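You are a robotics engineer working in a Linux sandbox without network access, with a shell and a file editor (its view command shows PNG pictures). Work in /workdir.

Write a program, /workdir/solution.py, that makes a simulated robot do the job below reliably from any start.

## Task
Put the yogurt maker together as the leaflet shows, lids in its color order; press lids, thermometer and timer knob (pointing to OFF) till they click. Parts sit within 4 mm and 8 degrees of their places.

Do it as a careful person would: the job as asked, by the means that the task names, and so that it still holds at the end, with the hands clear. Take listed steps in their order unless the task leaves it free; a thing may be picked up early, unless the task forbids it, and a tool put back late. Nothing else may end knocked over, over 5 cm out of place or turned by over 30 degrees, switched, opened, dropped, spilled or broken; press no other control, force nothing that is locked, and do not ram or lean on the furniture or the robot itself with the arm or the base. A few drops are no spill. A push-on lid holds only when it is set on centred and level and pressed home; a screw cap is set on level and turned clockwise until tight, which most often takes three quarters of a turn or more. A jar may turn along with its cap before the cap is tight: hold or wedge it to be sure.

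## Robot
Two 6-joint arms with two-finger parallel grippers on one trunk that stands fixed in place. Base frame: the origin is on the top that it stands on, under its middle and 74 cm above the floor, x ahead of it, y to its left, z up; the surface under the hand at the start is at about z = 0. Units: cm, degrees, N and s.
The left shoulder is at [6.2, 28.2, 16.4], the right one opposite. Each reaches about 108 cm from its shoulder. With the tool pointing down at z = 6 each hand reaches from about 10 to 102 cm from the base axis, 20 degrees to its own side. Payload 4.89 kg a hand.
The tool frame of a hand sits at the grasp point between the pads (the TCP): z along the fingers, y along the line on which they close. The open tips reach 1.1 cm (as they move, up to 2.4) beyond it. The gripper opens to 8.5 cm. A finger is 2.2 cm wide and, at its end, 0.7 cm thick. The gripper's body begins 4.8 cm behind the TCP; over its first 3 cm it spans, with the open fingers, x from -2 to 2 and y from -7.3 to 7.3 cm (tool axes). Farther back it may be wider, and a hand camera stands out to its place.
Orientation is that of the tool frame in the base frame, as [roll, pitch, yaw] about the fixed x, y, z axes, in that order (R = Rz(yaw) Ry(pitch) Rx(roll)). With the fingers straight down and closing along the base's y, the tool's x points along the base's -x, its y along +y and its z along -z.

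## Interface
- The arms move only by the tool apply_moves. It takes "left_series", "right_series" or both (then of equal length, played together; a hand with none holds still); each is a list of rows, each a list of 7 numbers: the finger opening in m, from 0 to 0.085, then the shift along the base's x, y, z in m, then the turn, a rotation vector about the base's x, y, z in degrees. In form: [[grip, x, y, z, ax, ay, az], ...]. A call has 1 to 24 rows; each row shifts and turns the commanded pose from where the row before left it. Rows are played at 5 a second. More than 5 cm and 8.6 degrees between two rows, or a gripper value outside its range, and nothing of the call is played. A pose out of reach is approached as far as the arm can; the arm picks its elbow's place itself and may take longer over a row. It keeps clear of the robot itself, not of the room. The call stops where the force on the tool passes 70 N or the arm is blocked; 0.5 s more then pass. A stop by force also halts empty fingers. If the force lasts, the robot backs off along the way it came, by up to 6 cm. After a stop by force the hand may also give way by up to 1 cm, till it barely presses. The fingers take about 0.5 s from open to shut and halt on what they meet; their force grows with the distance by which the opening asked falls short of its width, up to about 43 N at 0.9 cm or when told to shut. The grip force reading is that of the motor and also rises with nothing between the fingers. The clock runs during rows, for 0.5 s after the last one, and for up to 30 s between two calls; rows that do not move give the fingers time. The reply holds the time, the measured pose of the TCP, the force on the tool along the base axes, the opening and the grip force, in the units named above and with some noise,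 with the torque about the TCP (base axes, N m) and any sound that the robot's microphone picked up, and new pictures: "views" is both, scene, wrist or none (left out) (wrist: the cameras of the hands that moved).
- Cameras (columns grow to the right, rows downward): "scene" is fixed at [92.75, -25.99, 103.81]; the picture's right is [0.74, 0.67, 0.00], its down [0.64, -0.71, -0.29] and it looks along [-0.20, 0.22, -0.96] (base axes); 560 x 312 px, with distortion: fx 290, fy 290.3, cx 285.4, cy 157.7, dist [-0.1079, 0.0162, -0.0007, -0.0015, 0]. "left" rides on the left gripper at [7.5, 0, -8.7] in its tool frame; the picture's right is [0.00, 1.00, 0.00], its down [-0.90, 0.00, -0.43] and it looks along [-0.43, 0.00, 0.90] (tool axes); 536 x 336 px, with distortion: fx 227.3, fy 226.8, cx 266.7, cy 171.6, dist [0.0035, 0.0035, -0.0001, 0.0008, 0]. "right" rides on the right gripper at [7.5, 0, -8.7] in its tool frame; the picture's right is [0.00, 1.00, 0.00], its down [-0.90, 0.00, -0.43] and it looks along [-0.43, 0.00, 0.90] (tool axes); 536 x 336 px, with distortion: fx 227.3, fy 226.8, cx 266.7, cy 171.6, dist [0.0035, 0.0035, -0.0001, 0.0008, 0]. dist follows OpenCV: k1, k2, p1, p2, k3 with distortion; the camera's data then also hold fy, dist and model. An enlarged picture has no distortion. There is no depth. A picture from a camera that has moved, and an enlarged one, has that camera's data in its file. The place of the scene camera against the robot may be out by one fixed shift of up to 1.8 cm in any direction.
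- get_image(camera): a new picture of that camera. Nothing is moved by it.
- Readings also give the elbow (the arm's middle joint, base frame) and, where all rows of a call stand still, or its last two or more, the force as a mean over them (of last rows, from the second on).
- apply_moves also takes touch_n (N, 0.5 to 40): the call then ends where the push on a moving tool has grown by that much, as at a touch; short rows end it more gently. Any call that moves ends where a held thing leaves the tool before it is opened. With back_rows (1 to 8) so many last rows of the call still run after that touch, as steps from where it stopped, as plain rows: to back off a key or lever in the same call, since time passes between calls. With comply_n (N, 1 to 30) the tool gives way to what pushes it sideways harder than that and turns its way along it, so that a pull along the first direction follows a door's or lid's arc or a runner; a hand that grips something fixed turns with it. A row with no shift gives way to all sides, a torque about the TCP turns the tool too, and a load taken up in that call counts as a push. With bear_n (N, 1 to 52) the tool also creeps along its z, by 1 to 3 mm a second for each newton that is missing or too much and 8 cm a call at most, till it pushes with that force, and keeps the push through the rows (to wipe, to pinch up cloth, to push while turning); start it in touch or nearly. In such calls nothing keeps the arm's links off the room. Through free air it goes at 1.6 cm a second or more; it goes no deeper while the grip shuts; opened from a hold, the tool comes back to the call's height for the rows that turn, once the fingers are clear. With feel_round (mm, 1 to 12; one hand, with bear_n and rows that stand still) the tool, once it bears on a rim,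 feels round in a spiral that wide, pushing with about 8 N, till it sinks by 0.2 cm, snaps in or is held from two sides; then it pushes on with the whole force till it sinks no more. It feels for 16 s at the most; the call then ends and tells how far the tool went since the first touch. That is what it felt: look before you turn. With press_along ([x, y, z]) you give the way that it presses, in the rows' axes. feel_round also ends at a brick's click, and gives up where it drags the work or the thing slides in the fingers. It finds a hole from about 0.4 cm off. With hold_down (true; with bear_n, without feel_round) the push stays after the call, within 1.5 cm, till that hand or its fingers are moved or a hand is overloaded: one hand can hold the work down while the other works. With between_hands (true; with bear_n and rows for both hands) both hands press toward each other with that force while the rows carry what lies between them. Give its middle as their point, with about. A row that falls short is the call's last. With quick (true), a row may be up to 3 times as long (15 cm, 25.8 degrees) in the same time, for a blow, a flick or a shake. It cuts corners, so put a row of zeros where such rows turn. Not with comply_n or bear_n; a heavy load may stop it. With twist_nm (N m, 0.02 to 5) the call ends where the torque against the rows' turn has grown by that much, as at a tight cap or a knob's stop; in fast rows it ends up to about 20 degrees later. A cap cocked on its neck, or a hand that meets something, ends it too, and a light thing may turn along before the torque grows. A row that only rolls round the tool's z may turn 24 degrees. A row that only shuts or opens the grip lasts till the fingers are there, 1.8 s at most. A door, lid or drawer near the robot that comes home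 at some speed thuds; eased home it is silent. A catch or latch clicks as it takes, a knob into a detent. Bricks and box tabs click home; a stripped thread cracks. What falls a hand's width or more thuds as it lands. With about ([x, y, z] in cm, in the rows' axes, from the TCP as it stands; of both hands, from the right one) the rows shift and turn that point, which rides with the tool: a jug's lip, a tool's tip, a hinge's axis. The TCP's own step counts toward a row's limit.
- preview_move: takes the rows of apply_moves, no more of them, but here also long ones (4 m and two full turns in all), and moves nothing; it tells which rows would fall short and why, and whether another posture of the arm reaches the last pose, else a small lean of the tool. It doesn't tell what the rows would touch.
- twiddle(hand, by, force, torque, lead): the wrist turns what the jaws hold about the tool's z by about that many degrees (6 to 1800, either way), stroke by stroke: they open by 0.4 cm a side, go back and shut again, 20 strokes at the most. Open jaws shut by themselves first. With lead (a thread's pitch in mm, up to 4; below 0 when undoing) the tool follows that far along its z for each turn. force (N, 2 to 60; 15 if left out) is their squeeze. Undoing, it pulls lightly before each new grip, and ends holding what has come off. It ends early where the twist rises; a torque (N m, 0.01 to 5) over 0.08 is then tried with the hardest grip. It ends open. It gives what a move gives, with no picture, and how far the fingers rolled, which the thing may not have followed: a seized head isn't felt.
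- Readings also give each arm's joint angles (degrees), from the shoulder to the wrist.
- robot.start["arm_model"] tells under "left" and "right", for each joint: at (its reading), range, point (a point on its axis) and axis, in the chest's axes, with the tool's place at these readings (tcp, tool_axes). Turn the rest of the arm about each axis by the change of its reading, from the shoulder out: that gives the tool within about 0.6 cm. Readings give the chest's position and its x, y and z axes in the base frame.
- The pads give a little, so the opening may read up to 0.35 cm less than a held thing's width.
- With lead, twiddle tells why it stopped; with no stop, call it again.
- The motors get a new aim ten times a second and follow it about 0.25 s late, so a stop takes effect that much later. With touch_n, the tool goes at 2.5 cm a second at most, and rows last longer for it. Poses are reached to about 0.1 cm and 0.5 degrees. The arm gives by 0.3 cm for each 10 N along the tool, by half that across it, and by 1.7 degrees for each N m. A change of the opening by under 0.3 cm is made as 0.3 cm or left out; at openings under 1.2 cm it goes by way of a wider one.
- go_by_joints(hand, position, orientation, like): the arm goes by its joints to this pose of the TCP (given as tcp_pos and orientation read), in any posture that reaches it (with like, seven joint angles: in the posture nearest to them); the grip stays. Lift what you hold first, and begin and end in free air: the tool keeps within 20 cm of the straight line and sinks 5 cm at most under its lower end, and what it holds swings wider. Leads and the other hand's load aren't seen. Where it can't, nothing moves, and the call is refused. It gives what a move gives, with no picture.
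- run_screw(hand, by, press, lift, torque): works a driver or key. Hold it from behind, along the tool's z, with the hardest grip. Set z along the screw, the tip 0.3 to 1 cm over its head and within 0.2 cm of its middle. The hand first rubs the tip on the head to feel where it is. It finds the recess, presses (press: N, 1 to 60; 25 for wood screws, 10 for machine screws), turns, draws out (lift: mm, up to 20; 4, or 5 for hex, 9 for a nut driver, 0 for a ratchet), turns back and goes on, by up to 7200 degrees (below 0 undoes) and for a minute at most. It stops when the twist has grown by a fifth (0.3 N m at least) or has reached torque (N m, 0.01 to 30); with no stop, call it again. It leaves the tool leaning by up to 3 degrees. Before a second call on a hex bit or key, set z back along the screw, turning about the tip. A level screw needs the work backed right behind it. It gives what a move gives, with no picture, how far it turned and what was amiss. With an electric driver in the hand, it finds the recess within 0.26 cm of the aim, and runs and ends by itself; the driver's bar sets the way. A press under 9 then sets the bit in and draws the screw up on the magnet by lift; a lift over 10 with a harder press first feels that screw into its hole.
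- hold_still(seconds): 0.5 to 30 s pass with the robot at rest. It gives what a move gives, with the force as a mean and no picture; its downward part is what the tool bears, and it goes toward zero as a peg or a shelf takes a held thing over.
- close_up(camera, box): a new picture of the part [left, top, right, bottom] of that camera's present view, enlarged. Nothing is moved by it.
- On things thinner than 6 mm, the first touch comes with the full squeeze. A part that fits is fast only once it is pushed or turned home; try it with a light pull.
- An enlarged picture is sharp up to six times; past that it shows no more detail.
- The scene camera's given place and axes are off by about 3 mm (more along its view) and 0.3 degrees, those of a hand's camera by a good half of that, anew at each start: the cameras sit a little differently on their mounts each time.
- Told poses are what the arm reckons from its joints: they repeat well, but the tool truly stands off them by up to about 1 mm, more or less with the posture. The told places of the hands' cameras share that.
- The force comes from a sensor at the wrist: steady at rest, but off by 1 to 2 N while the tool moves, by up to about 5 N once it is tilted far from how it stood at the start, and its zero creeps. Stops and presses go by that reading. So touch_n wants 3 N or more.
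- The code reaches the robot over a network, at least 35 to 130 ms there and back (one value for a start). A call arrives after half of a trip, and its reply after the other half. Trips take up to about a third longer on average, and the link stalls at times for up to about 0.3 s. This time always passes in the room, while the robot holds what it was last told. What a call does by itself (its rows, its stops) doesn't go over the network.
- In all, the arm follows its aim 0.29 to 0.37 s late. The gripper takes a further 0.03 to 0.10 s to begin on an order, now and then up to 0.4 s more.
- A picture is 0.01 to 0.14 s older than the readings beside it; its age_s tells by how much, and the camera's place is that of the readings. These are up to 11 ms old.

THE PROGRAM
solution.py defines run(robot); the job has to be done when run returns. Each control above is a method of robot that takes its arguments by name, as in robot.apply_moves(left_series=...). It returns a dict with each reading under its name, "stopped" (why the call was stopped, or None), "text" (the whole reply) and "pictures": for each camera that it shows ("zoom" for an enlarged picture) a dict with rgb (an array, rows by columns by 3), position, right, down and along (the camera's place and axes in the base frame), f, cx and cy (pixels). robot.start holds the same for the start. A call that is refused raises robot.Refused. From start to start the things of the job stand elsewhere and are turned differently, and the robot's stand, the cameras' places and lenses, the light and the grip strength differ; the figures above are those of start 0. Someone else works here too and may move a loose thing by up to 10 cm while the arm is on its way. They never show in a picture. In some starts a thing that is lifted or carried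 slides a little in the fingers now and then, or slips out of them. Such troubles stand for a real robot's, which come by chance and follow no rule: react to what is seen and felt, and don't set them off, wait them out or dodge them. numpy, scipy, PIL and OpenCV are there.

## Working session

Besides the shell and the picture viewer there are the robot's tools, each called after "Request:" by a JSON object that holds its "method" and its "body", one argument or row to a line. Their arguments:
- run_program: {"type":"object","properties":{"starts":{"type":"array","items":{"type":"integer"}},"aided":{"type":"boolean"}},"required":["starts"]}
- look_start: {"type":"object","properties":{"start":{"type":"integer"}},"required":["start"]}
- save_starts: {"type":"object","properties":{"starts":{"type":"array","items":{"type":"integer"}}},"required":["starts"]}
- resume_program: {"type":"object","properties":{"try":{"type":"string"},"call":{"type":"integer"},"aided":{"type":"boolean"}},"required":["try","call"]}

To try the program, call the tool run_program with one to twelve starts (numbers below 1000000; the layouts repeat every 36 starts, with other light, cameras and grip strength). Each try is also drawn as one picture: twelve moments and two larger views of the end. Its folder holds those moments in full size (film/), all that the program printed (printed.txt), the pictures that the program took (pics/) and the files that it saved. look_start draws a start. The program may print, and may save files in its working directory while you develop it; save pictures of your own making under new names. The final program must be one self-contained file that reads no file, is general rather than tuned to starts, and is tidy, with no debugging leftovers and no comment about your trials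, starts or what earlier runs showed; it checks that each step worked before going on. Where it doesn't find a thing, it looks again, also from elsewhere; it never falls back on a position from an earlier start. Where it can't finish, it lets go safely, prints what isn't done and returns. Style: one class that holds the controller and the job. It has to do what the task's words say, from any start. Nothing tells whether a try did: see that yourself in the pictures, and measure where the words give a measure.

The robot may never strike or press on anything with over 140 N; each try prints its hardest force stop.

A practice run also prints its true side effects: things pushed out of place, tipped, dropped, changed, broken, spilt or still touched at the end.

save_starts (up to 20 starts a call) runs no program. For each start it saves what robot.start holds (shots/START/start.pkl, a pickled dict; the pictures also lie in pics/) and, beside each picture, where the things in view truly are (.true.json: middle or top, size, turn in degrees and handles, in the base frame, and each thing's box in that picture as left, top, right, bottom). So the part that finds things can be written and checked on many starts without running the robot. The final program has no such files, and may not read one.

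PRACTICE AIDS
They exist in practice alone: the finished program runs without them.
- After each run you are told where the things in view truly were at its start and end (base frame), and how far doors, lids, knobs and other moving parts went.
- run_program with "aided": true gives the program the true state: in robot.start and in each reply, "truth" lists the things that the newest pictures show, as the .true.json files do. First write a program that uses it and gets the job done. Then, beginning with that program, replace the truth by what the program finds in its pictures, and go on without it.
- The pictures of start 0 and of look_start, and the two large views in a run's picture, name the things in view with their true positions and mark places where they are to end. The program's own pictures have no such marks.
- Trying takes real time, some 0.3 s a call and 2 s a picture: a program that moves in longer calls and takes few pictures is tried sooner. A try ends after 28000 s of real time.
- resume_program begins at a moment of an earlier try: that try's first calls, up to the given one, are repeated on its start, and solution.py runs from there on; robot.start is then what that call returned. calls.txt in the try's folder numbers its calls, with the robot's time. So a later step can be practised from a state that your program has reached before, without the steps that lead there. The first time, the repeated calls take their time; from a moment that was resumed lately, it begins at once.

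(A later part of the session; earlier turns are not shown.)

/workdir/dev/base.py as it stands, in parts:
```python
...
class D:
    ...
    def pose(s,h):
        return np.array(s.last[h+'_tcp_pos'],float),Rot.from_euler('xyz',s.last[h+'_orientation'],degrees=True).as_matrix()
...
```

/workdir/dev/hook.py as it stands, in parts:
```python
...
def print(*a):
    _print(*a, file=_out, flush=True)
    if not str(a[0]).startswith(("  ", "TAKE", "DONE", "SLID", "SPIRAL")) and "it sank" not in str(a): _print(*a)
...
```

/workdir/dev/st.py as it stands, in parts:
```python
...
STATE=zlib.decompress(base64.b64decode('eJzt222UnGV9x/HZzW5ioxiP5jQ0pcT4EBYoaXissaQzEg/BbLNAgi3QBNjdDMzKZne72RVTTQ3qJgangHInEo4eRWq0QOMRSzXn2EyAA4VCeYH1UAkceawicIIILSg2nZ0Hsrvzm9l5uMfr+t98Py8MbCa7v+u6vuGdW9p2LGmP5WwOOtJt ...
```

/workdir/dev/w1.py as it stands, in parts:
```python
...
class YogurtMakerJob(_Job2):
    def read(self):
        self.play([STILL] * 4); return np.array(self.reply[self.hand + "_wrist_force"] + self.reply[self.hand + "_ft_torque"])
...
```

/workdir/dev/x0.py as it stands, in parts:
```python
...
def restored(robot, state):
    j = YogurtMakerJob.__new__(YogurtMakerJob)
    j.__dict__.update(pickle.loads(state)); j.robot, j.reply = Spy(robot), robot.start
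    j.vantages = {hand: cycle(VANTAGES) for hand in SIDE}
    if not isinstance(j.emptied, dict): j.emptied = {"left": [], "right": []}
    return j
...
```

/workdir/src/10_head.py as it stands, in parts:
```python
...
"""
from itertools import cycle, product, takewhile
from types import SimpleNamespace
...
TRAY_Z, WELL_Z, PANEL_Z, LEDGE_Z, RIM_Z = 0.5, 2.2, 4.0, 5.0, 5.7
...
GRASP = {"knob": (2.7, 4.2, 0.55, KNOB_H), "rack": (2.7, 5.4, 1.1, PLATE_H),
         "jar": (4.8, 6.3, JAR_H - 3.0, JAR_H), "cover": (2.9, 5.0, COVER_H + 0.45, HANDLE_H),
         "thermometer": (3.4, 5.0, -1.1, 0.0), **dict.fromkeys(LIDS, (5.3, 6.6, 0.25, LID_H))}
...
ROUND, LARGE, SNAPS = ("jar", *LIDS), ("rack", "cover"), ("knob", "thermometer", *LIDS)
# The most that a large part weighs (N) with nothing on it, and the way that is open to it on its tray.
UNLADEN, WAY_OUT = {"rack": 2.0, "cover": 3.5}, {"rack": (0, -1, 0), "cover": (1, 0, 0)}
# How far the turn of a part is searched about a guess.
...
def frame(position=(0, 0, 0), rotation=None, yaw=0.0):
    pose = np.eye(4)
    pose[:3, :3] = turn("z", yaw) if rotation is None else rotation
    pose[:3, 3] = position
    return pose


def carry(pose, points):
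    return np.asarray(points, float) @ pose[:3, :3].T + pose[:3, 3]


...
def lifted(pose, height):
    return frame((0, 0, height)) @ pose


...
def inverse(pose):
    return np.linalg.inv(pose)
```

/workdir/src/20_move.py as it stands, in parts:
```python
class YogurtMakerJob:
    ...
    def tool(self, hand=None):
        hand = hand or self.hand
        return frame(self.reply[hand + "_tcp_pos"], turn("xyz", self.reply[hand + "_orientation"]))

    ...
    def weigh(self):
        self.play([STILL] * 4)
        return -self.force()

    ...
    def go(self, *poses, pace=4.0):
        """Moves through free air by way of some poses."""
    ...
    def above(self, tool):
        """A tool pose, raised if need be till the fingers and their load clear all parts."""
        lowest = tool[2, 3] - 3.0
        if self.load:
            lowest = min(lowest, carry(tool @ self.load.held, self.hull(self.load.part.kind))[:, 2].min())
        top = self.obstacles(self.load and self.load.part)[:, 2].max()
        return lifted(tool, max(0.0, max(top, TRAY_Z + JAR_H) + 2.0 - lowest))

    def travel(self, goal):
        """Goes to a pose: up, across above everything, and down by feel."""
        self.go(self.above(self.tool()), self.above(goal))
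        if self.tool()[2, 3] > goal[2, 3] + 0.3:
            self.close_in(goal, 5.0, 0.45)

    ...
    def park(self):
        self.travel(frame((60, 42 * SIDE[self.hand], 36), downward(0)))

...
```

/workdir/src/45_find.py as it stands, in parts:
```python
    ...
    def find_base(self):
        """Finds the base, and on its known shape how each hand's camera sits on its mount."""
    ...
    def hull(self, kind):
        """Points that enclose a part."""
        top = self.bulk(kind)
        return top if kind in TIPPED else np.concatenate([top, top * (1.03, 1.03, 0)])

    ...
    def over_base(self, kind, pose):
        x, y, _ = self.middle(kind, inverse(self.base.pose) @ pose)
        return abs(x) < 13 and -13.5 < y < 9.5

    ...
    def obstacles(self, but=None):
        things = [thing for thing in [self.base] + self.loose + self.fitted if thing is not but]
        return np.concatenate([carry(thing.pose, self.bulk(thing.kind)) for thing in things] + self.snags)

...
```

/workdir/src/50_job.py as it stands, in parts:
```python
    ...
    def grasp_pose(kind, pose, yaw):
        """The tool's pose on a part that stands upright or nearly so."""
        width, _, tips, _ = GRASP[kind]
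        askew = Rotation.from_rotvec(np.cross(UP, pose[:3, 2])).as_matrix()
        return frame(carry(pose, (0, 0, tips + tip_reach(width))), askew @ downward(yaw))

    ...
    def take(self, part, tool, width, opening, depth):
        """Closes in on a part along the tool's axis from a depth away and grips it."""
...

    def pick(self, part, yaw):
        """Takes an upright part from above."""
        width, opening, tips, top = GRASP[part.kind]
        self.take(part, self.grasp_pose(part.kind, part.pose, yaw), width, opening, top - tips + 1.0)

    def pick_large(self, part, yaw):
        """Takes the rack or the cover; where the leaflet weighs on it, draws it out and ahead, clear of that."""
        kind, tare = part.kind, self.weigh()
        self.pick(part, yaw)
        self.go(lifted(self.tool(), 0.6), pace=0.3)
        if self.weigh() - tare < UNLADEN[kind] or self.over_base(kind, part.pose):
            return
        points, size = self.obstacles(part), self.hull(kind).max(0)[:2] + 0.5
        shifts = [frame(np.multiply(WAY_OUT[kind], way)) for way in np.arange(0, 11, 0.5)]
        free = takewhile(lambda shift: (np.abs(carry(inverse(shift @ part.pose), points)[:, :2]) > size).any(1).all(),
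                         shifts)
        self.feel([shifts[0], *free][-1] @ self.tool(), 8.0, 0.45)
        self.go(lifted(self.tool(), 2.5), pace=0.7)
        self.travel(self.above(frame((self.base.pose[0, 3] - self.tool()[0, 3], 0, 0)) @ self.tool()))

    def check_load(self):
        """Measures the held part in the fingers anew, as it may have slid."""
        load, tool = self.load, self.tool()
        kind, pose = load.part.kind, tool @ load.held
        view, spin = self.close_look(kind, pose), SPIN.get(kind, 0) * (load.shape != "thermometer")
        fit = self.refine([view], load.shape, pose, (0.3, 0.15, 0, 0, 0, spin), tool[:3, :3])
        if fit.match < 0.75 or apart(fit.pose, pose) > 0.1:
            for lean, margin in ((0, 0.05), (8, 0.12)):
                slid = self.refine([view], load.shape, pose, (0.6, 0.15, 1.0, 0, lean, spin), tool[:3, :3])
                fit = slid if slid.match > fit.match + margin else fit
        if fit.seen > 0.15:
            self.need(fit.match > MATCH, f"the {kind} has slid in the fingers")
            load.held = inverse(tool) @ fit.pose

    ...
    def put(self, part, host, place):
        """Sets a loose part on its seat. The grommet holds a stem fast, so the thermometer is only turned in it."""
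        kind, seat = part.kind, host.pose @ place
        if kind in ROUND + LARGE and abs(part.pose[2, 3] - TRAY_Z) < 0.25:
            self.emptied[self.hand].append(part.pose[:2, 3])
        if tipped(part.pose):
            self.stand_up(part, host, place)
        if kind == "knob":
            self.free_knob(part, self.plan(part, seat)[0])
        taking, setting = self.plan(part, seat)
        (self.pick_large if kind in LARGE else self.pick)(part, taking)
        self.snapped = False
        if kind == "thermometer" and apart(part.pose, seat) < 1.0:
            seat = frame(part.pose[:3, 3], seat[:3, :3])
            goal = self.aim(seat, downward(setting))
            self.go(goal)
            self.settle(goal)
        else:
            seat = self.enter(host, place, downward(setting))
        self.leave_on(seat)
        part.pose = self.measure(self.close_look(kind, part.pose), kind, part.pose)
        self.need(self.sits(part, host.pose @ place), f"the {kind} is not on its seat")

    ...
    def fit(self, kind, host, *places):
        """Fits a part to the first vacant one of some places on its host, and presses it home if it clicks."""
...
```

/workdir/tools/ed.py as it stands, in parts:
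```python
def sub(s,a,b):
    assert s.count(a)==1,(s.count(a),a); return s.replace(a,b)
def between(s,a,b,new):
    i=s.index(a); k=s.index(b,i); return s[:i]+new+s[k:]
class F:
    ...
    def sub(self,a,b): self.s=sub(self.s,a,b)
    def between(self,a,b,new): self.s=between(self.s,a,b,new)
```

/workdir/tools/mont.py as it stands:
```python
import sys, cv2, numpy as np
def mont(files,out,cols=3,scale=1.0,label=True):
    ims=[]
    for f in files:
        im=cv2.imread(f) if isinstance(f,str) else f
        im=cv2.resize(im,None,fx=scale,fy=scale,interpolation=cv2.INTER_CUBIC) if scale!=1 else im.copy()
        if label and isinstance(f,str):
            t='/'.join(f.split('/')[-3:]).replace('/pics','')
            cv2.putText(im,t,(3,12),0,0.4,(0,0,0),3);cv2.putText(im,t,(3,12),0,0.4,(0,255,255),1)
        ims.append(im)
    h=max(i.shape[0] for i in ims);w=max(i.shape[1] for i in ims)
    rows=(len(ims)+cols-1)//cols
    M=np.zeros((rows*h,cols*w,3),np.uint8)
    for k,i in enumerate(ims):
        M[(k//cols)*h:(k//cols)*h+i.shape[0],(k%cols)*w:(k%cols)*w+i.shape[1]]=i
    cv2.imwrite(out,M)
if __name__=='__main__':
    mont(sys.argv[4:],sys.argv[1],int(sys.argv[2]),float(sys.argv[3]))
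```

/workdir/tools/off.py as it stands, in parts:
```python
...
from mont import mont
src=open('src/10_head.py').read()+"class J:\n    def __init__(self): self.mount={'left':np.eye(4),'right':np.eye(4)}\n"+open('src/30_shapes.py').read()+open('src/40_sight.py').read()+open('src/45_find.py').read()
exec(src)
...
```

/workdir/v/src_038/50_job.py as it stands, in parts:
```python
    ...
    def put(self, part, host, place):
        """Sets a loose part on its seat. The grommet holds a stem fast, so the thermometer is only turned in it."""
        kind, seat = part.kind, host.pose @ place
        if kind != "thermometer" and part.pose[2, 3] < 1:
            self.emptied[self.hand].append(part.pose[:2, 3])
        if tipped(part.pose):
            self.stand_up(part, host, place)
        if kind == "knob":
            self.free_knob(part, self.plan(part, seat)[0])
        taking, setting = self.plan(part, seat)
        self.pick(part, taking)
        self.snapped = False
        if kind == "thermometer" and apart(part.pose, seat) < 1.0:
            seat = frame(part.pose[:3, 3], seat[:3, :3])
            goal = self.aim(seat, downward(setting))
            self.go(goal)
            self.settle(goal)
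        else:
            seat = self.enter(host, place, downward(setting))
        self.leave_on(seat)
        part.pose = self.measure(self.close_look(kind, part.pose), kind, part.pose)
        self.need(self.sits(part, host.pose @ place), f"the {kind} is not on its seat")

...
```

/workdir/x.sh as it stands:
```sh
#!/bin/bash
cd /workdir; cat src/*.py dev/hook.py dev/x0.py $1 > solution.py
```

View /workdir/v/a.png

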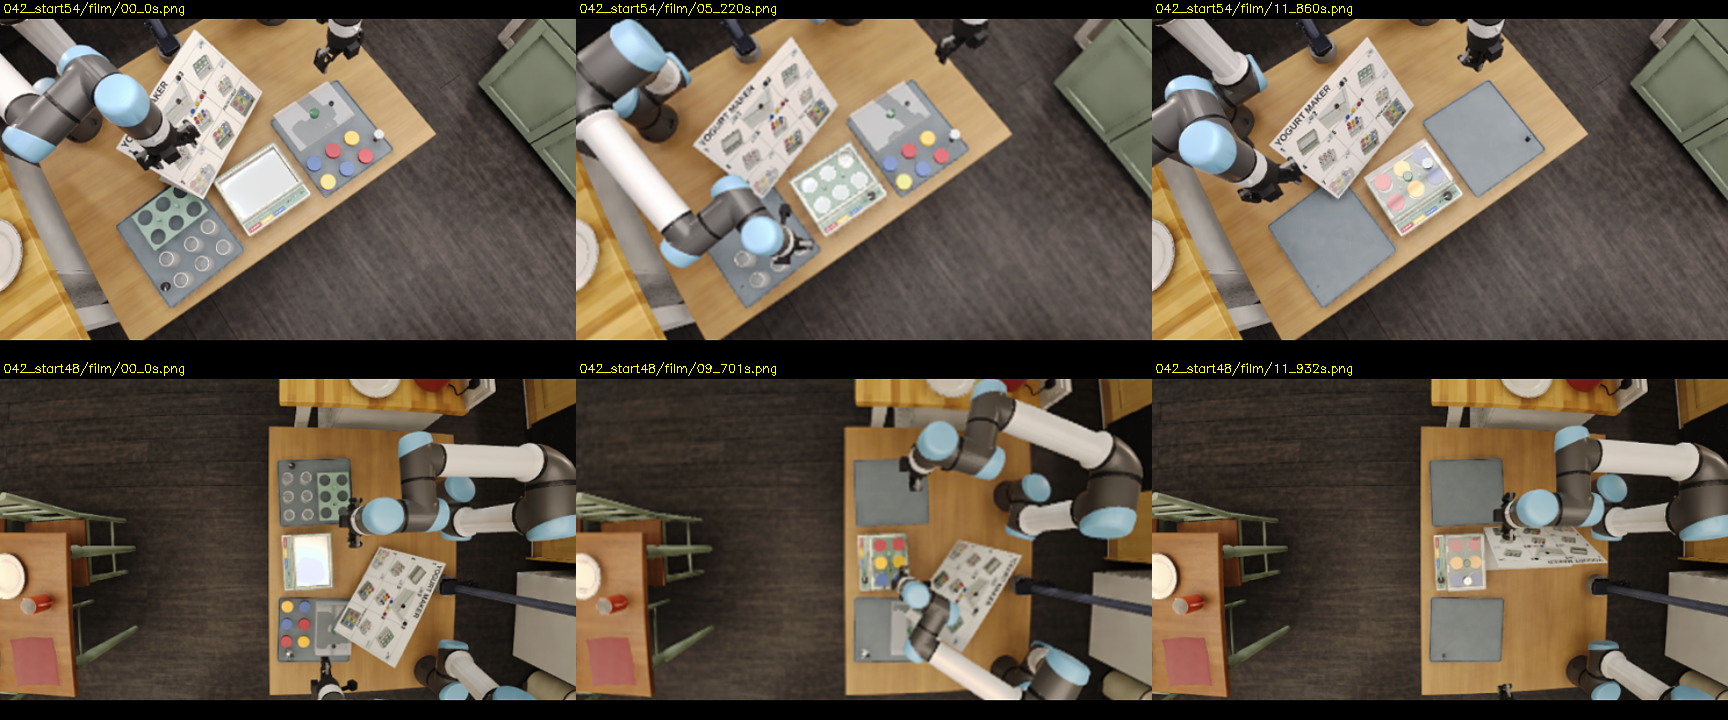

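```bash
cd /workdir && sed -n '478,500p' runs/042_start48/calls.txt | tr '\n' ';'; grep -v "search-" runs/042_start48/log.txt | grep "TAKE cover" -B5 -A12 | cut -c1-170; grep "thermometer\|holder" runs/042_start48/log.txt | head -20 | cut -c1-150; ls runs/042_start48/pics | sed -n '1,3p;$p'
```

```text
478 725.8 s get_image;479 729.4 s apply_moves;480 729.5 s close_up;481 731.4 s apply_moves;482 733.3 s apply_moves;483 735.4 s apply_moves;484 735.5 s get_image;485 736.6 s apply_moves;486 739.1 s apply_moves;487 740.5 s apply_moves;488 740.6 s get_image;489 742.0 s apply_moves;490 743.4 s apply_moves;491 748.3 s apply_moves;492 750.0 s apply_moves;493 751.9 s apply_moves;494 753.6 s apply_moves;495 756.7 s apply_moves;496 756.8 s get_image;497 757.9 s apply_moves;498 760.8 s apply_moves;499 760.9 s get_image;500 762.9 s apply_moves;DONE blue lid c476 t=722.0 in base [7.06 3.89 8.02]
  #118 c478 check_base base at [ 63.75 -11.97   0.  ] yaw 92.8 tilt 0.0 m0.71 s0.84 err [-0.01  0.04 -0.05] yaw -0.2 truetilt 0
  #118 c478 check_base base at [ 63.75 -11.97   0.  ] yaw 92.8 tilt 0.0 m0.71 s0.84 err [-0.01  0.04 -0.05] yaw -0.2 truetilt 0
  #119 c480 sight cover at [54.34 17.82  0.5 ] yaw 88.8 tilt 0.0 m0.91 s1.00 err [ 0.04  0.02 -0.05] yaw 0.8 truetilt 0
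  c481 weigh 0.2
TAKE cover c481 t=731.4 yaw -91 lean 0 room 9.00
  #120 c484 take cover at [54.27 17.83  0.5 ] yaw 88.5 tilt 0.0 m0.91 s1.00 err [-0.03  0.03 -0.05] yaw 0.5 truetilt 0
  #121 c488 take cover at [54.25 17.86  0.5 ] yaw 88.5 tilt 0.0 m1.00 s0.72 err [ 0.05  0.06 -0.05] yaw -0.5 truetilt 0
  gap 3.0 held [-0.01  0.02  8.33]
  c490 weigh 4.2
  #122 c496 check_load cover at [ 63.74 -12.04  11.26] yaw 92.2 tilt 0.1 m0.61 s0.72 err [ 0.04 -0.13  0.01] yaw 0.2 truetilt 4
  #122 c496 check_load cover at [ 63.6  -12.02  11.86] yaw 90.7 tilt 0.1 m0.63 s0.71 err [-0.1  -0.11  0.61] yaw -1.3 truetilt 4
  #122 c496 check_load cover at [ 63.72 -11.55  11.29] yaw 91.9 tilt 4.3 m0.94 s0.71 err [0.04 0.06 0.03] yaw -0.1 truetilt 4
SLID cover c496 [ 0.47  0.04 -0.03] [-0.02  4.41  0.83] gap 3.0
  #123 c499 check_load cover at [ 63.78 -11.96   6.35] yaw 92.7 tilt 0.3 m0.84 s0.73 err [ 0.06  0.03 -0.  ] yaw -0.3 truetilt 1
  load [ 0.01 -0.04 -0.  ] [ 0.   -0.    0.22] gap 3.0
  c500 sink left 0.09 F [0.6, -0.1, -1.8] T [0.01, 0.13, -0.01]
  #124 c503 put cover at [ 63.58 -11.97   5.09] yaw 91.6 tilt 0.0 m0.62 s1.00 err [-0.12  0.03  0.04] yaw -1.4 truetilt 0
  #72 c248 search-survey holder at [72.64 31.14  0.5 ] yaw 0.0 tilt 0.0 m0.61 s0.00 
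  #72 c248 search-survey thermometer at [74.26 29.01  2.55] yaw -112.5 tilt 68.0 m0.68 s0.00 err [ 0.25  0.35 -0.59] yaw 93.5 truetilt 90
  #72 c248 search-survey thermometer at [77.64  6.14  2.55] yaw 15.0 tilt 68.0 m0.51 s0.00 err [  0.5  -25.26  -0.59] yaw -139.0 truetilt 90
  #72 c248 search-survey thermometer at [75.89 33.76  2.55] yaw 75.0 tilt 68.0 m0.47 s0.00 err [ 0.39  0.72 -0.59] yaw -79.0 truetilt 90
  #72 c248 search-survey thermometer at [46.26 33.39  2.2 ] yaw -172.5 tilt 90.0 m0.35 s0.00 err [-26.16   2.91  -0.  ] yaw 33.5 truetilt 90
  #72 c248 search-survey thermometer at [46.14  5.39  2.2 ] yaw 172.5 tilt 90.0 m0.30 s0.00 err [-26.29 -25.74  -0.  ] yaw 18.5 truetilt 90
  #72 c248 search-survey thermometer at [77.39 -0.11  2.2 ] yaw 52.5 tilt 90.0 m0.26 s0.00 err [  0.96 -32.9   -0.  ] yaw -101.5 truetilt 90
  #72 c248 search-survey thermometer at [72.64  5.76  2.55] yaw -105.0 tilt 68.0 m0.25 s0.00 err [ -1.66 -22.8   -0.59] yaw 101.0 truetilt 90
  #72 c248 search-survey thermometer at [81.76 25.01  5.96] yaw 0.0 tilt 0.0 m0.23 s0.00 err [ 6.86 -5.79  1.26] yaw -154.0 truetilt 90
  #75 c255 search-puzzle_out thermometer at [73.96 28.54  2.2 ] yaw -112.5 tilt 90.0 m0.78 s0.00 err [ 0.01  0.05 -0.  ] yaw 93.5 truetilt 90
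  #75 c255 search-puzzle_out thermometer at [73.08 30.54  0.5 ] yaw 180.0 tilt 180.0 m0.69 s0.00 err [-1.82 -0.26  0.8 ] yaw 26.0 truetilt 90
  #75 c255 search-puzzle_out thermometer at [74.46 29.66  2.2 ] yaw 67.5 tilt 90.0 m0.67 s0.00 err [-1.4  -3.45 -0.  ] yaw -86.5 truetilt 90
  #75 c255 search-puzzle_out thermometer at [72.08 30.41  1.  ] yaw -15.0 tilt 145.0 m0.64 s0.00 err [-1.43 -0.76  0.85] yaw -169.0 truetilt 90
  #75 c255 search-puzzle_out thermometer at [75.58 29.04  2.2 ] yaw 52.5 tilt 90.0 m0.64 s0.00 err [-0.84 -3.75 -0.  ] yaw -101.5 truetilt 90
  #75 c255 search-puzzle_out thermometer at [73.08 29.04  2.2 ] yaw -127.5 tilt 90.0 m0.64 s0.00 err [-0.3   0.22 -0.  ] yaw 78.5 truetilt 90
  #75 c255 puzzle_out thermometer at [73.86 28.59  2.2 ] yaw -114.4 tilt 90.0 m0.65 s1.00 err [-0.01  0.07 -0.  ] yaw 91.6 truetilt 90
  #75 c255 puzzle_out thermometer at [73.86 28.6   2.21] yaw 66.0 tilt 90.6 m0.66 s1.00 err [-0.01  0.07  0.04] yaw -88.0 truetilt 90
  #75 c255 puzzle_out thermometer at [74.4  29.73  2.2 ] yaw 64.8 tilt 90.0 m0.52 s1.00 err [-1.57 -3.33 -0.  ] yaw -89.2 truetilt 90
  #75 c255 puzzle_out thermometer at [74.39 29.74  2.23] yaw 64.9 tilt 89.4 m0.54 s1.00 err [-1.56 -3.33  0.  ] yaw -89.1 truetilt 90
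  #127 c509 search-puzzle_out thermometer at [73.99 28.54  2.2 ] yaw -112.5 tilt 90.0 m0.79 s0.00 err [ 0.04  0.05 -0.  ] yaw 92.5 truetilt 90
000_left.json
000_left.png
000_right.json
628_zoom.png
```

```bash
cd /workdir && cat > /tmp/e.py <<'EOF'
exec(open("tools/ed.py").read())
with F("src/10_head.py") as f:
    f.sub('''{"rack": (0, -1, 0), "cover": (1, 0, 0)}''', '''{"rack": (0, -11, 0), "cover": (7, 15, 0)}''')
with F("src/50_job.py") as f:
    f.sub("np.multiply(WAY_OUT[kind], way)) for way in np.arange(0, 11, 0.5)]", "np.multiply(WAY_OUT[kind], share)) for share in np.linspace(0, 1, 20)]")
EOF
python3 /tmp/e.py; ls dev tools; grep -l restored dev/* tools/* | head; cat $(grep -l "restored(robot" dev/*.py | grep -v x0 | head -1) | cut -c1-200 | head -20
```

```text
dev:
base.py
d1.py
d2.py
d3.py
d4.py
d5.py
d5_oracle.py
hook.py
r1.py
s1.py
s2.py
s3.py
slip.py
st.py
w1.py
x0.py
x1.py
x2.py
x3.py
x4.py
x5.py
x6.py

tools:
arm.py
arm2.py
armclear.py
ba.py
ed.py
ev.py
geo.py
leaf.py
leaf2.py
leaf3.py
leaf4.py
leafmont.py
lg.py
m1.py
mont.py
mstat.py
off.py
spread.py
state.py
sum.py
summ.py
t1.py
t10.py
t11.py
t12.py
t13.py
t14.py
t15.py
t16.py
t17.py
t18.py
t19.py
t2.py
t20.py
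t21.py
t22.py
t23.py
t24.py
t3.py
t30.py
t31.py
t32.py
t33.py
t34.py
t35.py
t36.py
t37.py
t4.py
t5.py
t6.py
t7.py
t8.py
t9.py
tune.py
tune_base.py
views.py
dev/x0.py
dev/x5.py
def run(robot):
    j = restored(robot, STATE); V = {}
    try:
        keep = lambda vs: [dict(hand=v.hand, picture=v.picture, tool=v.tool, gap=v.gap, free=np.packbits(v.free), pose=v.pose, truth=v.truth) for v in vs]
        for k in range(3):
            j.survey(); V["survey%d" % k] = LOG[-1]["views"]
        V["round"] = keep(j.look_round(np.array([68.6, -53.1, 2.9]), (-110, 0, 110), 18))
        _print([t for t in V["round"][-1]["truth"] if "jar" in t["name"] and t["tilt"] > 20])
    except Exception:
        import traceback; print("CRASH", traceback.format_exc()[-700:])
    finally:
        pickle.dump(V, open("data.pkl", "wb"))
```

```bash
cd /workdir && cat tools/state.py; cut -c1-150 dev/st.py | head -3; cat > dev/r2.py <<'EOF'

def run(robot):
    j = restored(robot, STATE); j.bare = []
    try:
        j.fit("cover", j.base, frame((0, 0, LEDGE_Z)))
        j.park()
    except Exception:
        import traceback; print("CRASH", traceback.format_exc()[-700:])
EOF
```

```text
import sys,pickle,zlib,base64
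s=pickle.load(open(f'runs/{sys.argv[1]}/states.pkl','rb'))
if len(sys.argv)<3: print(list(s)); sys.exit()
d=pickle.loads(s[int(sys.argv[2])])
import numpy as np
for v in d['lens'].values():
    v.rgb=None; v.picture=None; v.truth=None
print("import zlib,base64\nSTATE=zlib.decompress(base64.b64decode(%r))"%base64.b64encode(zlib.compress(pickle.dumps(d))).decode())
import zlib,base64
STATE=zlib.decompress(base64.b64decode('eJzt222UnGV9x/HZzW5ioxiP5jQ0pcT4EBYoaXissaQzEg/BbLNAgi3QBNjdDMzKZne72RVTTQ3qJgangHInEo4eRWq0QOMRSzXn2EyAA4VCeY
```

```bash
cd /workdir && python3 tools/state.py 042_start48 476 > dev/st.py && ./x.sh "dev/st.py dev/r2.py"
```

```text
(no output)
```

Request:
{"method": "resume_program", "body": {
  "try": "042_start48",
  "call": 476,
  "aided": true
}}

```text
start 48: the program ran to its end; ended at 791 s after 36 calls; force stops 0; side effects: none; picture: runs/043_start48/film.png
truly, at the start (base frame, cm): yogurt maker base middle [65.9, -11.9, 2.9], turned 93.0 degrees; jar rack middle [53.9, -40.7, 2.8], turned 92.0 degrees; yogurt jar middle [74.6, -47.6, 3.9], turned 92.0 degrees; yogurt jar middle [66.7, -48.0, 3.9], turned 92.0 degrees; yogurt jar middle [74.3, -39.7, 3.9], turned 92.0 degrees; yogurt jar middle [66.4, -40.1, 3.9], turned 92.0 degrees; yogurt jar middle [73.9, -31.8, 3.9], turned 92.0 degrees; yogurt jar middle [66.0, -32.2, 3.9], turned 92.0 degrees; clear cover middle [54.3, 17.8, 4.4], turned 88.0 degrees; red jar lid middle [67.1, 16.4, 1.1], turned 88.0 degrees; red jar lid middle [75.1, 24.2, 1.1], turned 88.0 degrees; yellow jar lid middle [74.7, 8.2, 1.1], turned 88.0 degrees; yellow jar lid middle [67.4, 24.4, 1.1], turned 88.0 degrees; blue jar lid middle [74.9, 16.2, 1.1], turned 88.0 degrees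; blue jar lid middle [66.9, 8.4, 1.1], turned 88.0 degrees; dial thermometer middle [74.9, 30.8, 2.2], turned 154.0 degrees
truly, at the end (base frame, cm): yogurt maker base middle [65.9, -11.9, 2.9], turned 93.0 degrees; jar rack middle [63.7, -12.0, 4.5], turned 93.0 degrees; yogurt jar middle [67.9, -19.0, 5.6], turned 52.0 degrees; yogurt jar middle [60.2, -19.5, 5.6], turned 138.0 degrees; yogurt jar middle [67.5, -11.9, 5.6], turned 134.0 degrees; yogurt jar middle [59.8, -12.2, 5.6], turned 133.0 degrees; yogurt jar middle [67.2, -4.8, 5.6], turned 179.0 degrees; yogurt jar middle [59.5, -5.1, 5.6], turned 99.0 degrees; clear cover middle [63.9, -11.8, 8.9], turned 93.0 degrees; red jar lid middle [67.9, -19.0, 8.7], turned -171.0 degrees; red jar lid middle [60.2, -19.5, 8.7], turned 133.0 degrees; yellow jar lid middle [67.5, -11.9, 8.7], turned 128.0 degrees; yellow jar lid middle [59.8, -12.2, 8.7], turned 88.0 degrees; blue jar lid middle [59.5, -5.1, 8.7], turned 88.0 degrees; blue jar lid middle [67.2, -4.8, 8.7], turned 88.0 degrees; dial thermometer middle [74.9, 30.8, 2.2], turned 155.0 degrees
```

View /workdir/runs/043_start48/film.png

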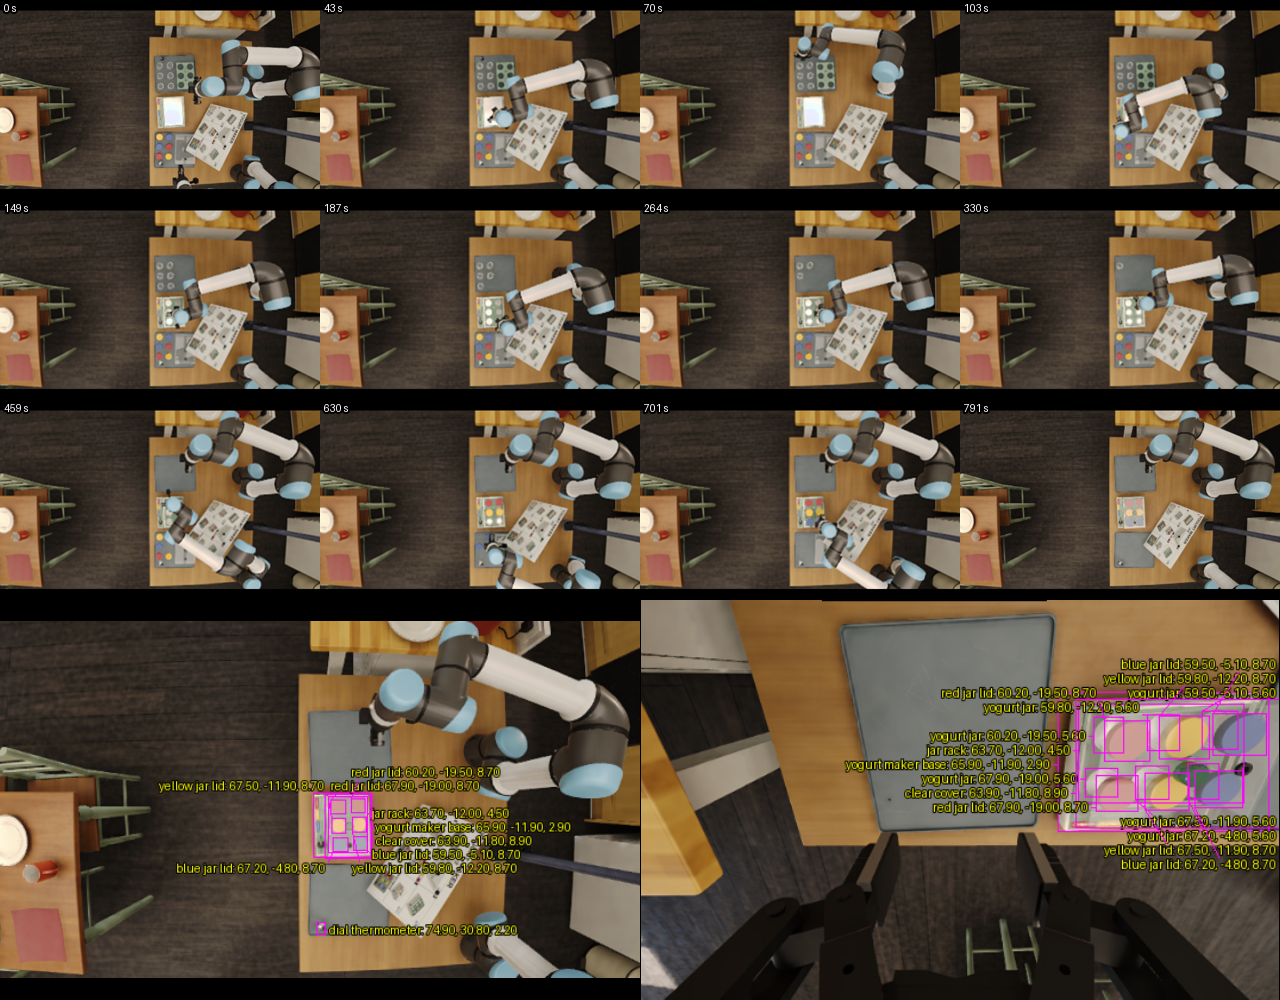

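```bash
cd /workdir && python3 - <<'EOF'
import cv2,glob,numpy as np
out=[]
for r,box in (("043_start48",(280,130,520,350)),("042_start54",(100,10,340,230))):
    f=sorted(glob.glob(f'runs/{r}/film/*.png')); a,b=(cv2.imread(x)[box[1]:box[3],box[0]:box[2]] for x in (f[0],f[-1]))
    out.append(np.hstack([cv2.resize(x,None,fx=2.2,fy=2.2,interpolation=cv2.INTER_CUBIC) for x in (a,b,cv2.addWeighted(a,.5,b,.5,0))]))
cv2.imwrite('v/a.png',np.vstack(out))
EOF
```

```text
(no output)
```

View /workdir/v/a.png

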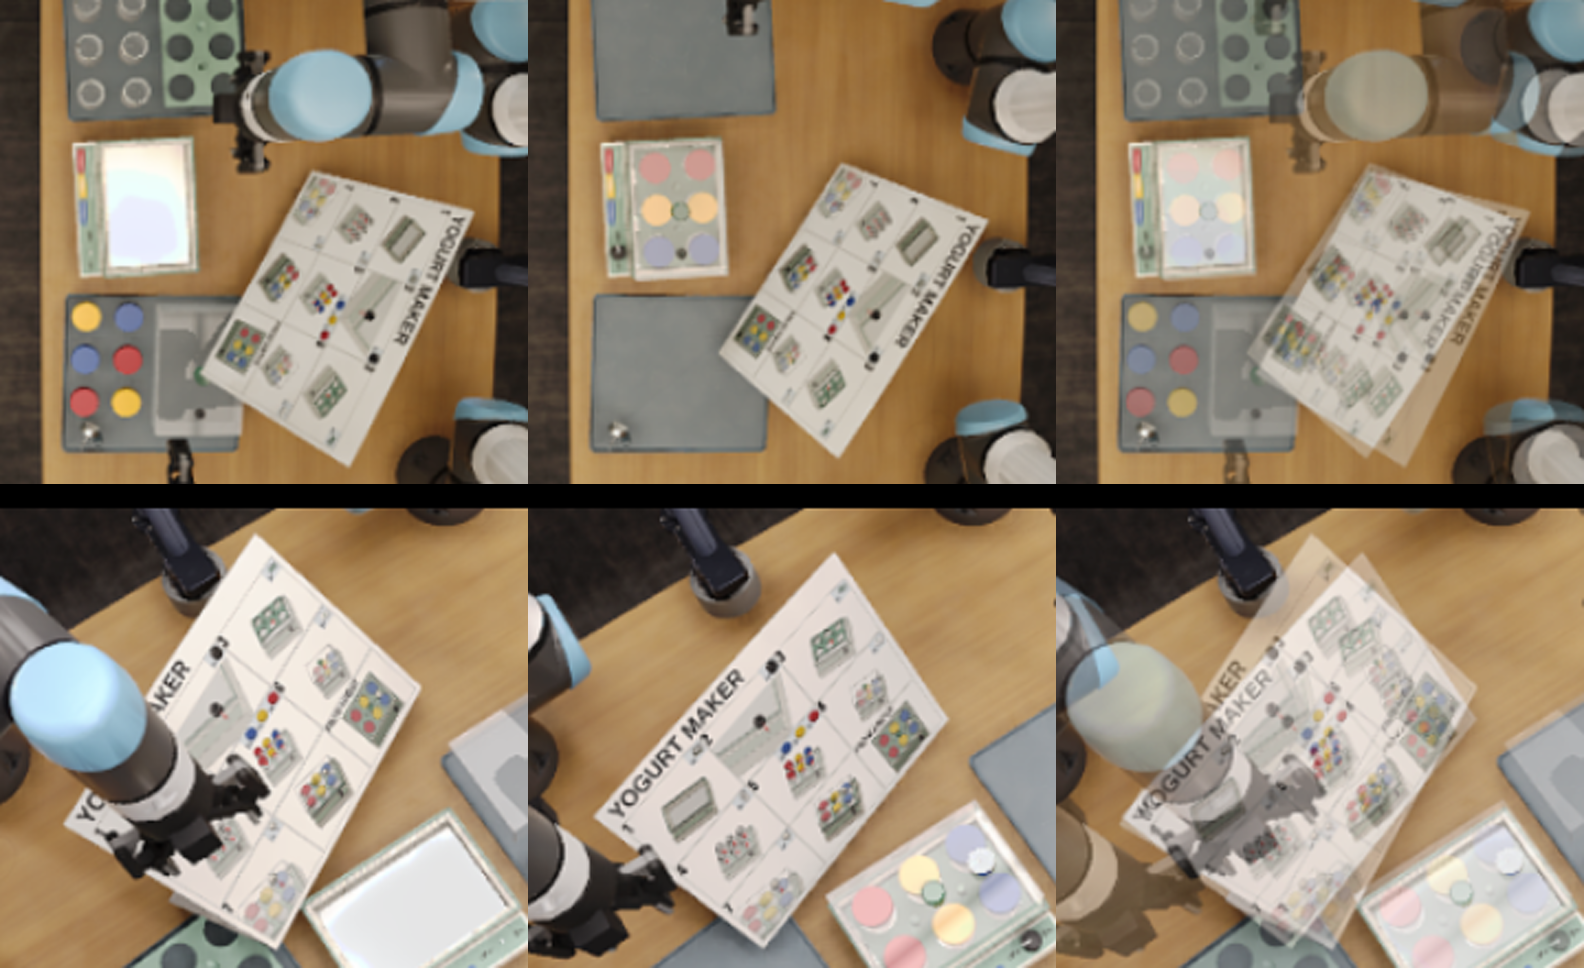

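```bash
cd /workdir && cat > /tmp/e.py <<'EOF'
exec(open("tools/ed.py").read())
with F("src/50_job.py") as f:
    f.between('''    def pick(self, part, yaw):''', '''    def check_load(self):''', '''    def pick(self, part, yaw):
        """Takes an upright part from above; a large one is weighed, as the leaflet may rest on it."""
        kind, tare = part.kind, self.weigh()
        width, opening, tips, top = GRASP[kind]
        self.take(part, self.grasp_pose(kind, part.pose, yaw), width, opening, top - tips + 1.0)
        if kind in LARGE and not self.over_base(kind, part.pose):
            self.go(lifted(self.tool(), 0.6), pace=0.3)
            if self.weigh() - tare > UNLADEN[kind]:
                self.draw_out(part)

    def draw_out(self, part):
        """Draws the held part from under the leaflet as far as there is room, and lifts it ahead of that."""
        points, size = self.obstacles(part), self.hull(part.kind).max(0)[:2] + 0.5
        way = np.zeros(3)
        for further in np.linspace(way, WAY_OUT[part.kind], 20):
            if (np.abs(carry(inverse(part.pose), points - further)[:, :2]) < size).all(1).any():
                break
            way = further
        self.feel(frame(way) @ self.tool(), 8.0, 0.45)
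        self.go(lifted(self.tool(), 2.5), pace=0.7)
        self.travel(self.above(frame((self.base.pose[0, 3] - self.tool()[0, 3], 0, 0)) @ self.tool()))

''')
    f.sub('''        (self.pick_large if kind in LARGE else self.pick)(part, taking)''', '''        self.pick(part, taking)''')
with F("src/10_head.py") as f:
    f.sub("from itertools import cycle, product, takewhile", "from itertools import cycle, product")
EOF
python3 /tmp/e.py; cat > dev/w2.py <<'EOF'

UNLADEN = {"rack": 0, "cover": 0}
_Job2 = YogurtMakerJob
class YogurtMakerJob(_Job2):
    def draw_out(self, part):
        a = self.tool(); f = self.feel
        def feel(goal, *x):
            left = f(goal, *x); print("DRAWN", part.kind, self.tool()[:3, 3] - a[:3, 3], round(left, 2)); return left
        self.feel = feel
        try: super().draw_out(part)
        finally: del self.feel
    def assemble(self):
        self.find_base()
        for kind, z in (("rack", WELL_Z), ("cover", LEDGE_Z)):
            self.fit(kind, self.base, frame((0, 0, z)))
EOF
./x.sh dev/w2.py; awk 'length>120' src/*.py
```

```text
(no output)
```

Request:
{"method": "run_program", "body": {
  "starts": [22,17],
  "aided": true
}}

```text
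start 22: the program ran to its end; ended at 227 s after 108 calls; force stops 0; side effects: none; picture: runs/044_start22/film.png
truly, at the start (base frame, cm): yogurt maker base middle [52.5, -11.8, 2.9], turned 89.0 degrees; jar rack middle [38.3, -39.5, 2.8], turned 91.0 degrees; yogurt jar middle [58.8, -47.1, 3.9], turned 91.0 degrees; yogurt jar middle [50.9, -47.2, 3.9], turned 91.0 degrees; yogurt jar middle [58.7, -39.2, 3.9], turned 91.0 degrees; yogurt jar middle [50.8, -39.3, 3.9], turned 91.0 degrees; yogurt jar middle [58.6, -31.3, 3.9], turned 91.0 degrees; yogurt jar middle [50.7, -31.4, 3.9], turned 91.0 degrees; clear cover middle [39.3, 17.0, 4.4], turned 90.0 degrees; red jar lid middle [52.2, 16.0, 1.1], turned 90.0 degrees; red jar lid middle [60.0, 24.0, 1.1], turned 90.0 degrees; yellow jar lid middle [60.0, 8.0, 1.1], turned 90.0 degrees; yellow jar lid middle [52.2, 24.0, 1.1], turned 90.0 degrees; blue jar lid middle [60.0, 16.0, 1.1], turned 90.0 degrees; blue jar lid middle [52.2, 8.0, 1.1], turned 90.0 degrees; dial thermometer middle [57.3, 30.8, 3.4], turned 90.0 degrees
truly, at the end (base frame, cm): yogurt maker base middle [52.5, -11.8, 2.9], turned 89.0 degrees; jar rack middle [50.4, -11.7, 4.5], turned -91.0 degrees; yogurt jar middle [58.9, -47.1, 3.9], turned 91.0 degrees; yogurt jar middle [51.0, -47.2, 3.9], turned 91.0 degrees; yogurt jar middle [58.8, -39.2, 3.9], turned 91.0 degrees; yogurt jar middle [50.9, -39.3, 3.9], turned 91.0 degrees; yogurt jar middle [58.7, -31.3, 3.9], turned 91.0 degrees; yogurt jar middle [50.8, -31.4, 3.9], turned 91.0 degrees; clear cover middle [50.4, -11.7, 8.9], turned 89.0 degrees; red jar lid middle [52.2, 16.0, 1.1], turned 90.0 degrees; red jar lid middle [60.0, 24.0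, 1.1], turned 90.0 degrees; yellow jar lid middle [60.0, 8.0, 1.1], turned 90.0 degrees; yellow jar lid middle [52.2, 24.0, 1.1], turned 90.0 degrees; blue jar lid middle [60.0, 16.0, 1.1], turned 90.0 degrees; blue jar lid middle [52.2, 8.0, 1.1], turned 90.0 degrees; dial thermometer middle [57.3, 30.8, 3.4], turned 90.0 degrees
DRAWN rack [-0.01 -6.83 -0.05] 4.17
DRAWN cover [1.47 3.14 0.14] 0.02

start 17: the program ran to its end; ended at 225 s after 107 calls; force stops 0; side effects: none; picture: runs/044_start17/film.png
truly, at the start (base frame, cm): yogurt maker base middle [52.0, 8.9, 2.9], turned -4.0 degrees; jar rack middle [39.5, -20.3, 2.8], turned 97.0 degrees; yogurt jar middle [60.4, -24.7, 3.9], turned 10.0 degrees; yogurt jar middle [52.9, -26.5, 3.9], turned 97.0 degrees; yogurt jar middle [59.8, -17.7, 3.9], turned 97.0 degrees; yogurt jar middle [51.9, -18.7, 3.9], turned 97.0 degrees; yogurt jar middle [58.8, -9.9, 3.9], turned 97.0 degrees; yogurt jar middle [50.7, -9.8, 3.9], turned 24.0 degrees; clear cover middle [39.3, 37.0, 4.4], turned 90.0 degrees; red jar lid middle [52.2, 36.0, 1.1], turned 90.0 degrees; red jar lid middle [60.0, 44.0, 1.1], turned 90.0 degrees; yellow jar lid middle [60.0, 28.0, 1.1], turned 90.0 degrees; yellow jar lid middle [52.2, 44.0, 1.1], turned 90.0 degrees; blue jar lid middle [60.0, 36.0, 1.1], turned 90.0 degrees; blue jar lid middle [52.2, 28.0, 1.1], turned 90.0 degrees; dial thermometer middle [57.3, 50.8, 3.4], turned 90.0 degrees
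truly, at the end (base frame, cm): yogurt maker base middle [52.0, 8.9, 2.9], turned -4.0 degrees; jar rack middle [52.3, 11.0, 4.5], turned 176.0 degrees; yogurt jar middle [60.4, -24.7, 3.9], turned 10.0 degrees; yogurt jar middle [52.9, -26.5, 3.9], turned 97.0 degrees; yogurt jar middle [59.8, -17.7, 3.9], turned 97.0 degrees; yogurt jar middle [51.9, -18.7, 3.9], turned 97.0 degrees; yogurt jar middle [58.8, -9.9, 3.9], turned 97.0 degrees; yogurt jar middle [50.7, -9.8, 3.9], turned 24.0 degrees; clear cover middle [52.3, 11.1, 8.9], turned -4.0 degrees; red jar lid middle [52.2, 36.0, 1.1], turned 90.0 degrees; red jar lid middle [60.0, 44.0, 1.1], turned 90.0 degrees; yellow jar lid middle [60.0, 28.0, 1.1], turned 90.0 degrees; yellow jar lid middle [52.2, 44.0, 1.1], turned 90.0 degrees; blue jar lid middle [60.0, 36.0, 1.1], turned 90.0 degrees; blue jar lid middle [52.2, 28.0, 1.1], turned 90.0 degrees; dial thermometer middle [57.3, 50.8, 3.4], turned 90.0 degrees
DRAWN rack [  0.06 -11.01   0.  ] -0.01
DRAWN cover [1.52 3.13 0.11] 0.01
```

```bash
cd /workdir && sed -i 's/self.go(lifted(self.tool(), 0.6), pace=0.3)/self.go(lifted(self.tool(), 1.2), pace=0.4)/' src/50_job.py && ./x.sh dev/w2.py
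```

```text
(no output)
```

Request:
{"method": "run_program", "body": {
  "starts": [22],
  "aided": true
}}

```text
start 22: the program ran to its end; ended at 221 s after 109 calls; force stops 0; side effects: none; picture: runs/045_start22/film.png
truly, at the start (base frame, cm): yogurt maker base middle [52.5, -11.8, 2.9], turned 89.0 degrees; jar rack middle [38.3, -39.5, 2.8], turned 91.0 degrees; yogurt jar middle [58.8, -47.1, 3.9], turned 91.0 degrees; yogurt jar middle [50.9, -47.2, 3.9], turned 91.0 degrees; yogurt jar middle [58.7, -39.2, 3.9], turned 91.0 degrees; yogurt jar middle [50.8, -39.3, 3.9], turned 91.0 degrees; yogurt jar middle [58.6, -31.3, 3.9], turned 91.0 degrees; yogurt jar middle [50.7, -31.4, 3.9], turned 91.0 degrees; clear cover middle [39.3, 17.0, 4.4], turned 90.0 degrees; red jar lid middle [52.2, 16.0, 1.1], turned 90.0 degrees; red jar lid middle [60.0, 24.0, 1.1], turned 90.0 degrees; yellow jar lid middle [60.0, 8.0, 1.1], turned 90.0 degrees; yellow jar lid middle [52.2, 24.0, 1.1], turned 90.0 degrees; blue jar lid middle [60.0, 16.0, 1.1], turned 90.0 degrees; blue jar lid middle [52.2, 8.0, 1.1], turned 90.0 degrees; dial thermometer middle [57.3, 30.8, 3.4], turned 90.0 degrees
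truly, at the end (base frame, cm): yogurt maker base middle [52.5, -11.8, 2.9], turned 89.0 degrees; jar rack middle [50.3, -11.6, 4.5], turned -91.0 degrees; yogurt jar middle [58.9, -47.2, 3.9], turned 91.0 degrees; yogurt jar middle [51.0, -47.2, 3.9], turned 91.0 degrees; yogurt jar middle [58.8, -39.3, 3.9], turned 91.0 degrees; yogurt jar middle [50.9, -39.3, 3.9], turned 91.0 degrees; yogurt jar middle [58.7, -31.4, 3.9], turned 91.0 degrees; yogurt jar middle [50.8, -31.4, 3.9], turned 91.0 degrees; clear cover middle [50.4, -11.7, 8.9], turned 89.0 degrees; red jar lid middle [52.2, 16.0, 1.1], turned 90.0 degrees; red jar lid middle [60.0, 24.0, 1.1], turned 90.0 degrees; yellow jar lid middle [60.0, 8.0, 1.1], turned 90.0 degrees; yellow jar lid middle [52.2, 24.0, 1.1], turned 90.0 degrees; blue jar lid middle [60.0, 16.0, 1.1], turned 90.0 degrees; blue jar lid middle [52.2, 8.0, 1.1], turned 90.0 degrees; dial thermometer middle [57.3, 30.8, 3.4], turned 90.0 degrees
DRAWN rack [ 0.01 -6.75 -0.04] 4.25
DRAWN cover [ 1.13  2.33 -0.03] 0.02
```

```bash
cd /workdir && grep -v search- runs/045_start22/log.txt | grep "TAKE rack" -A12 | cut -c1-160; ls runs/045_start22/film; ls runs/045_start22/pics | grep png | sed -n '10,22p' | tr '\n' ' '; python3 tools/mont.py v/a.png 3 0.9 runs/045_start22/film/{00,04,05,06,07}_* runs/045_start22/pics/000_right.png
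```

```text
TAKE rack c32 t=70.5 yaw -89 lean 0 room 3.13
  #13 c36 take rack at [ 38.35 -39.52   0.5 ] yaw 90.7 tilt 0.0 m0.83 s0.60 err [-0.05 -0.02  0.  ] yaw -0.3 truetilt 0
  #14 c40 take rack at [ 38.31 -39.53   0.5 ] yaw 90.7 tilt 0.0 m0.84 s0.39 err [ 0.01 -0.03  0.  ] yaw -0.3 truetilt 0
  gap 2.67 held [-0.01 -0.02  3.46]
  c42 weigh 1.2
  c43 feel in feel left 4.25 F [0.0, -0.4, -1.4]
DRAWN rack [ 0.01 -6.75 -0.04] 4.25
  #15 c49 check_load rack at [ 50.33 -12.     9.72] yaw -91.2 tilt 0.2 m0.33 s0.39 err [-0.06 -0.21  0.72] yaw -0.2 truetilt 0
  #15 c49 check_load rack at [ 50.33 -11.88   8.96] yaw -91.1 tilt 0.2 m0.85 s0.44 err [-0.06 -0.08 -0.04] yaw -0.1 truetilt 0
  #15 c49 check_load rack at [ 50.33 -11.86   8.99] yaw -91.1 tilt 0.6 m0.94 s0.43 err [-0.06 -0.08 -0.01] yaw -0.1 truetilt 0
SLID rack c49 [0.12 0.06 0.76] [ 0.    0.   -0.07] gap 2.67
  #16 c52 check_load rack at [ 50.37 -11.75   6.39] yaw -91.1 tilt 0.4 m0.86 s0.43 err [-0.02 -0.04 -0.11] yaw -0.1 truetilt 0
  load [-0.03 -0.02 -0.  ] [ 0.   -0.   -0.08] gap 2.67
00_0s.png
01_22s.png
02_37s.png
03_57s.png
04_71s.png
05_88s.png
06_99s.png
07_119s.png
08_137s.png
09_174s.png
10_195s.png
11_221s.png
022_right.png 026_right.png 030_right.png 035_right.png 038_right.png 040_zoom.png 047_right.png 052_right.png 065_right.png 068_right.png 079_right.png 084_left.png 089_left.png 
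```

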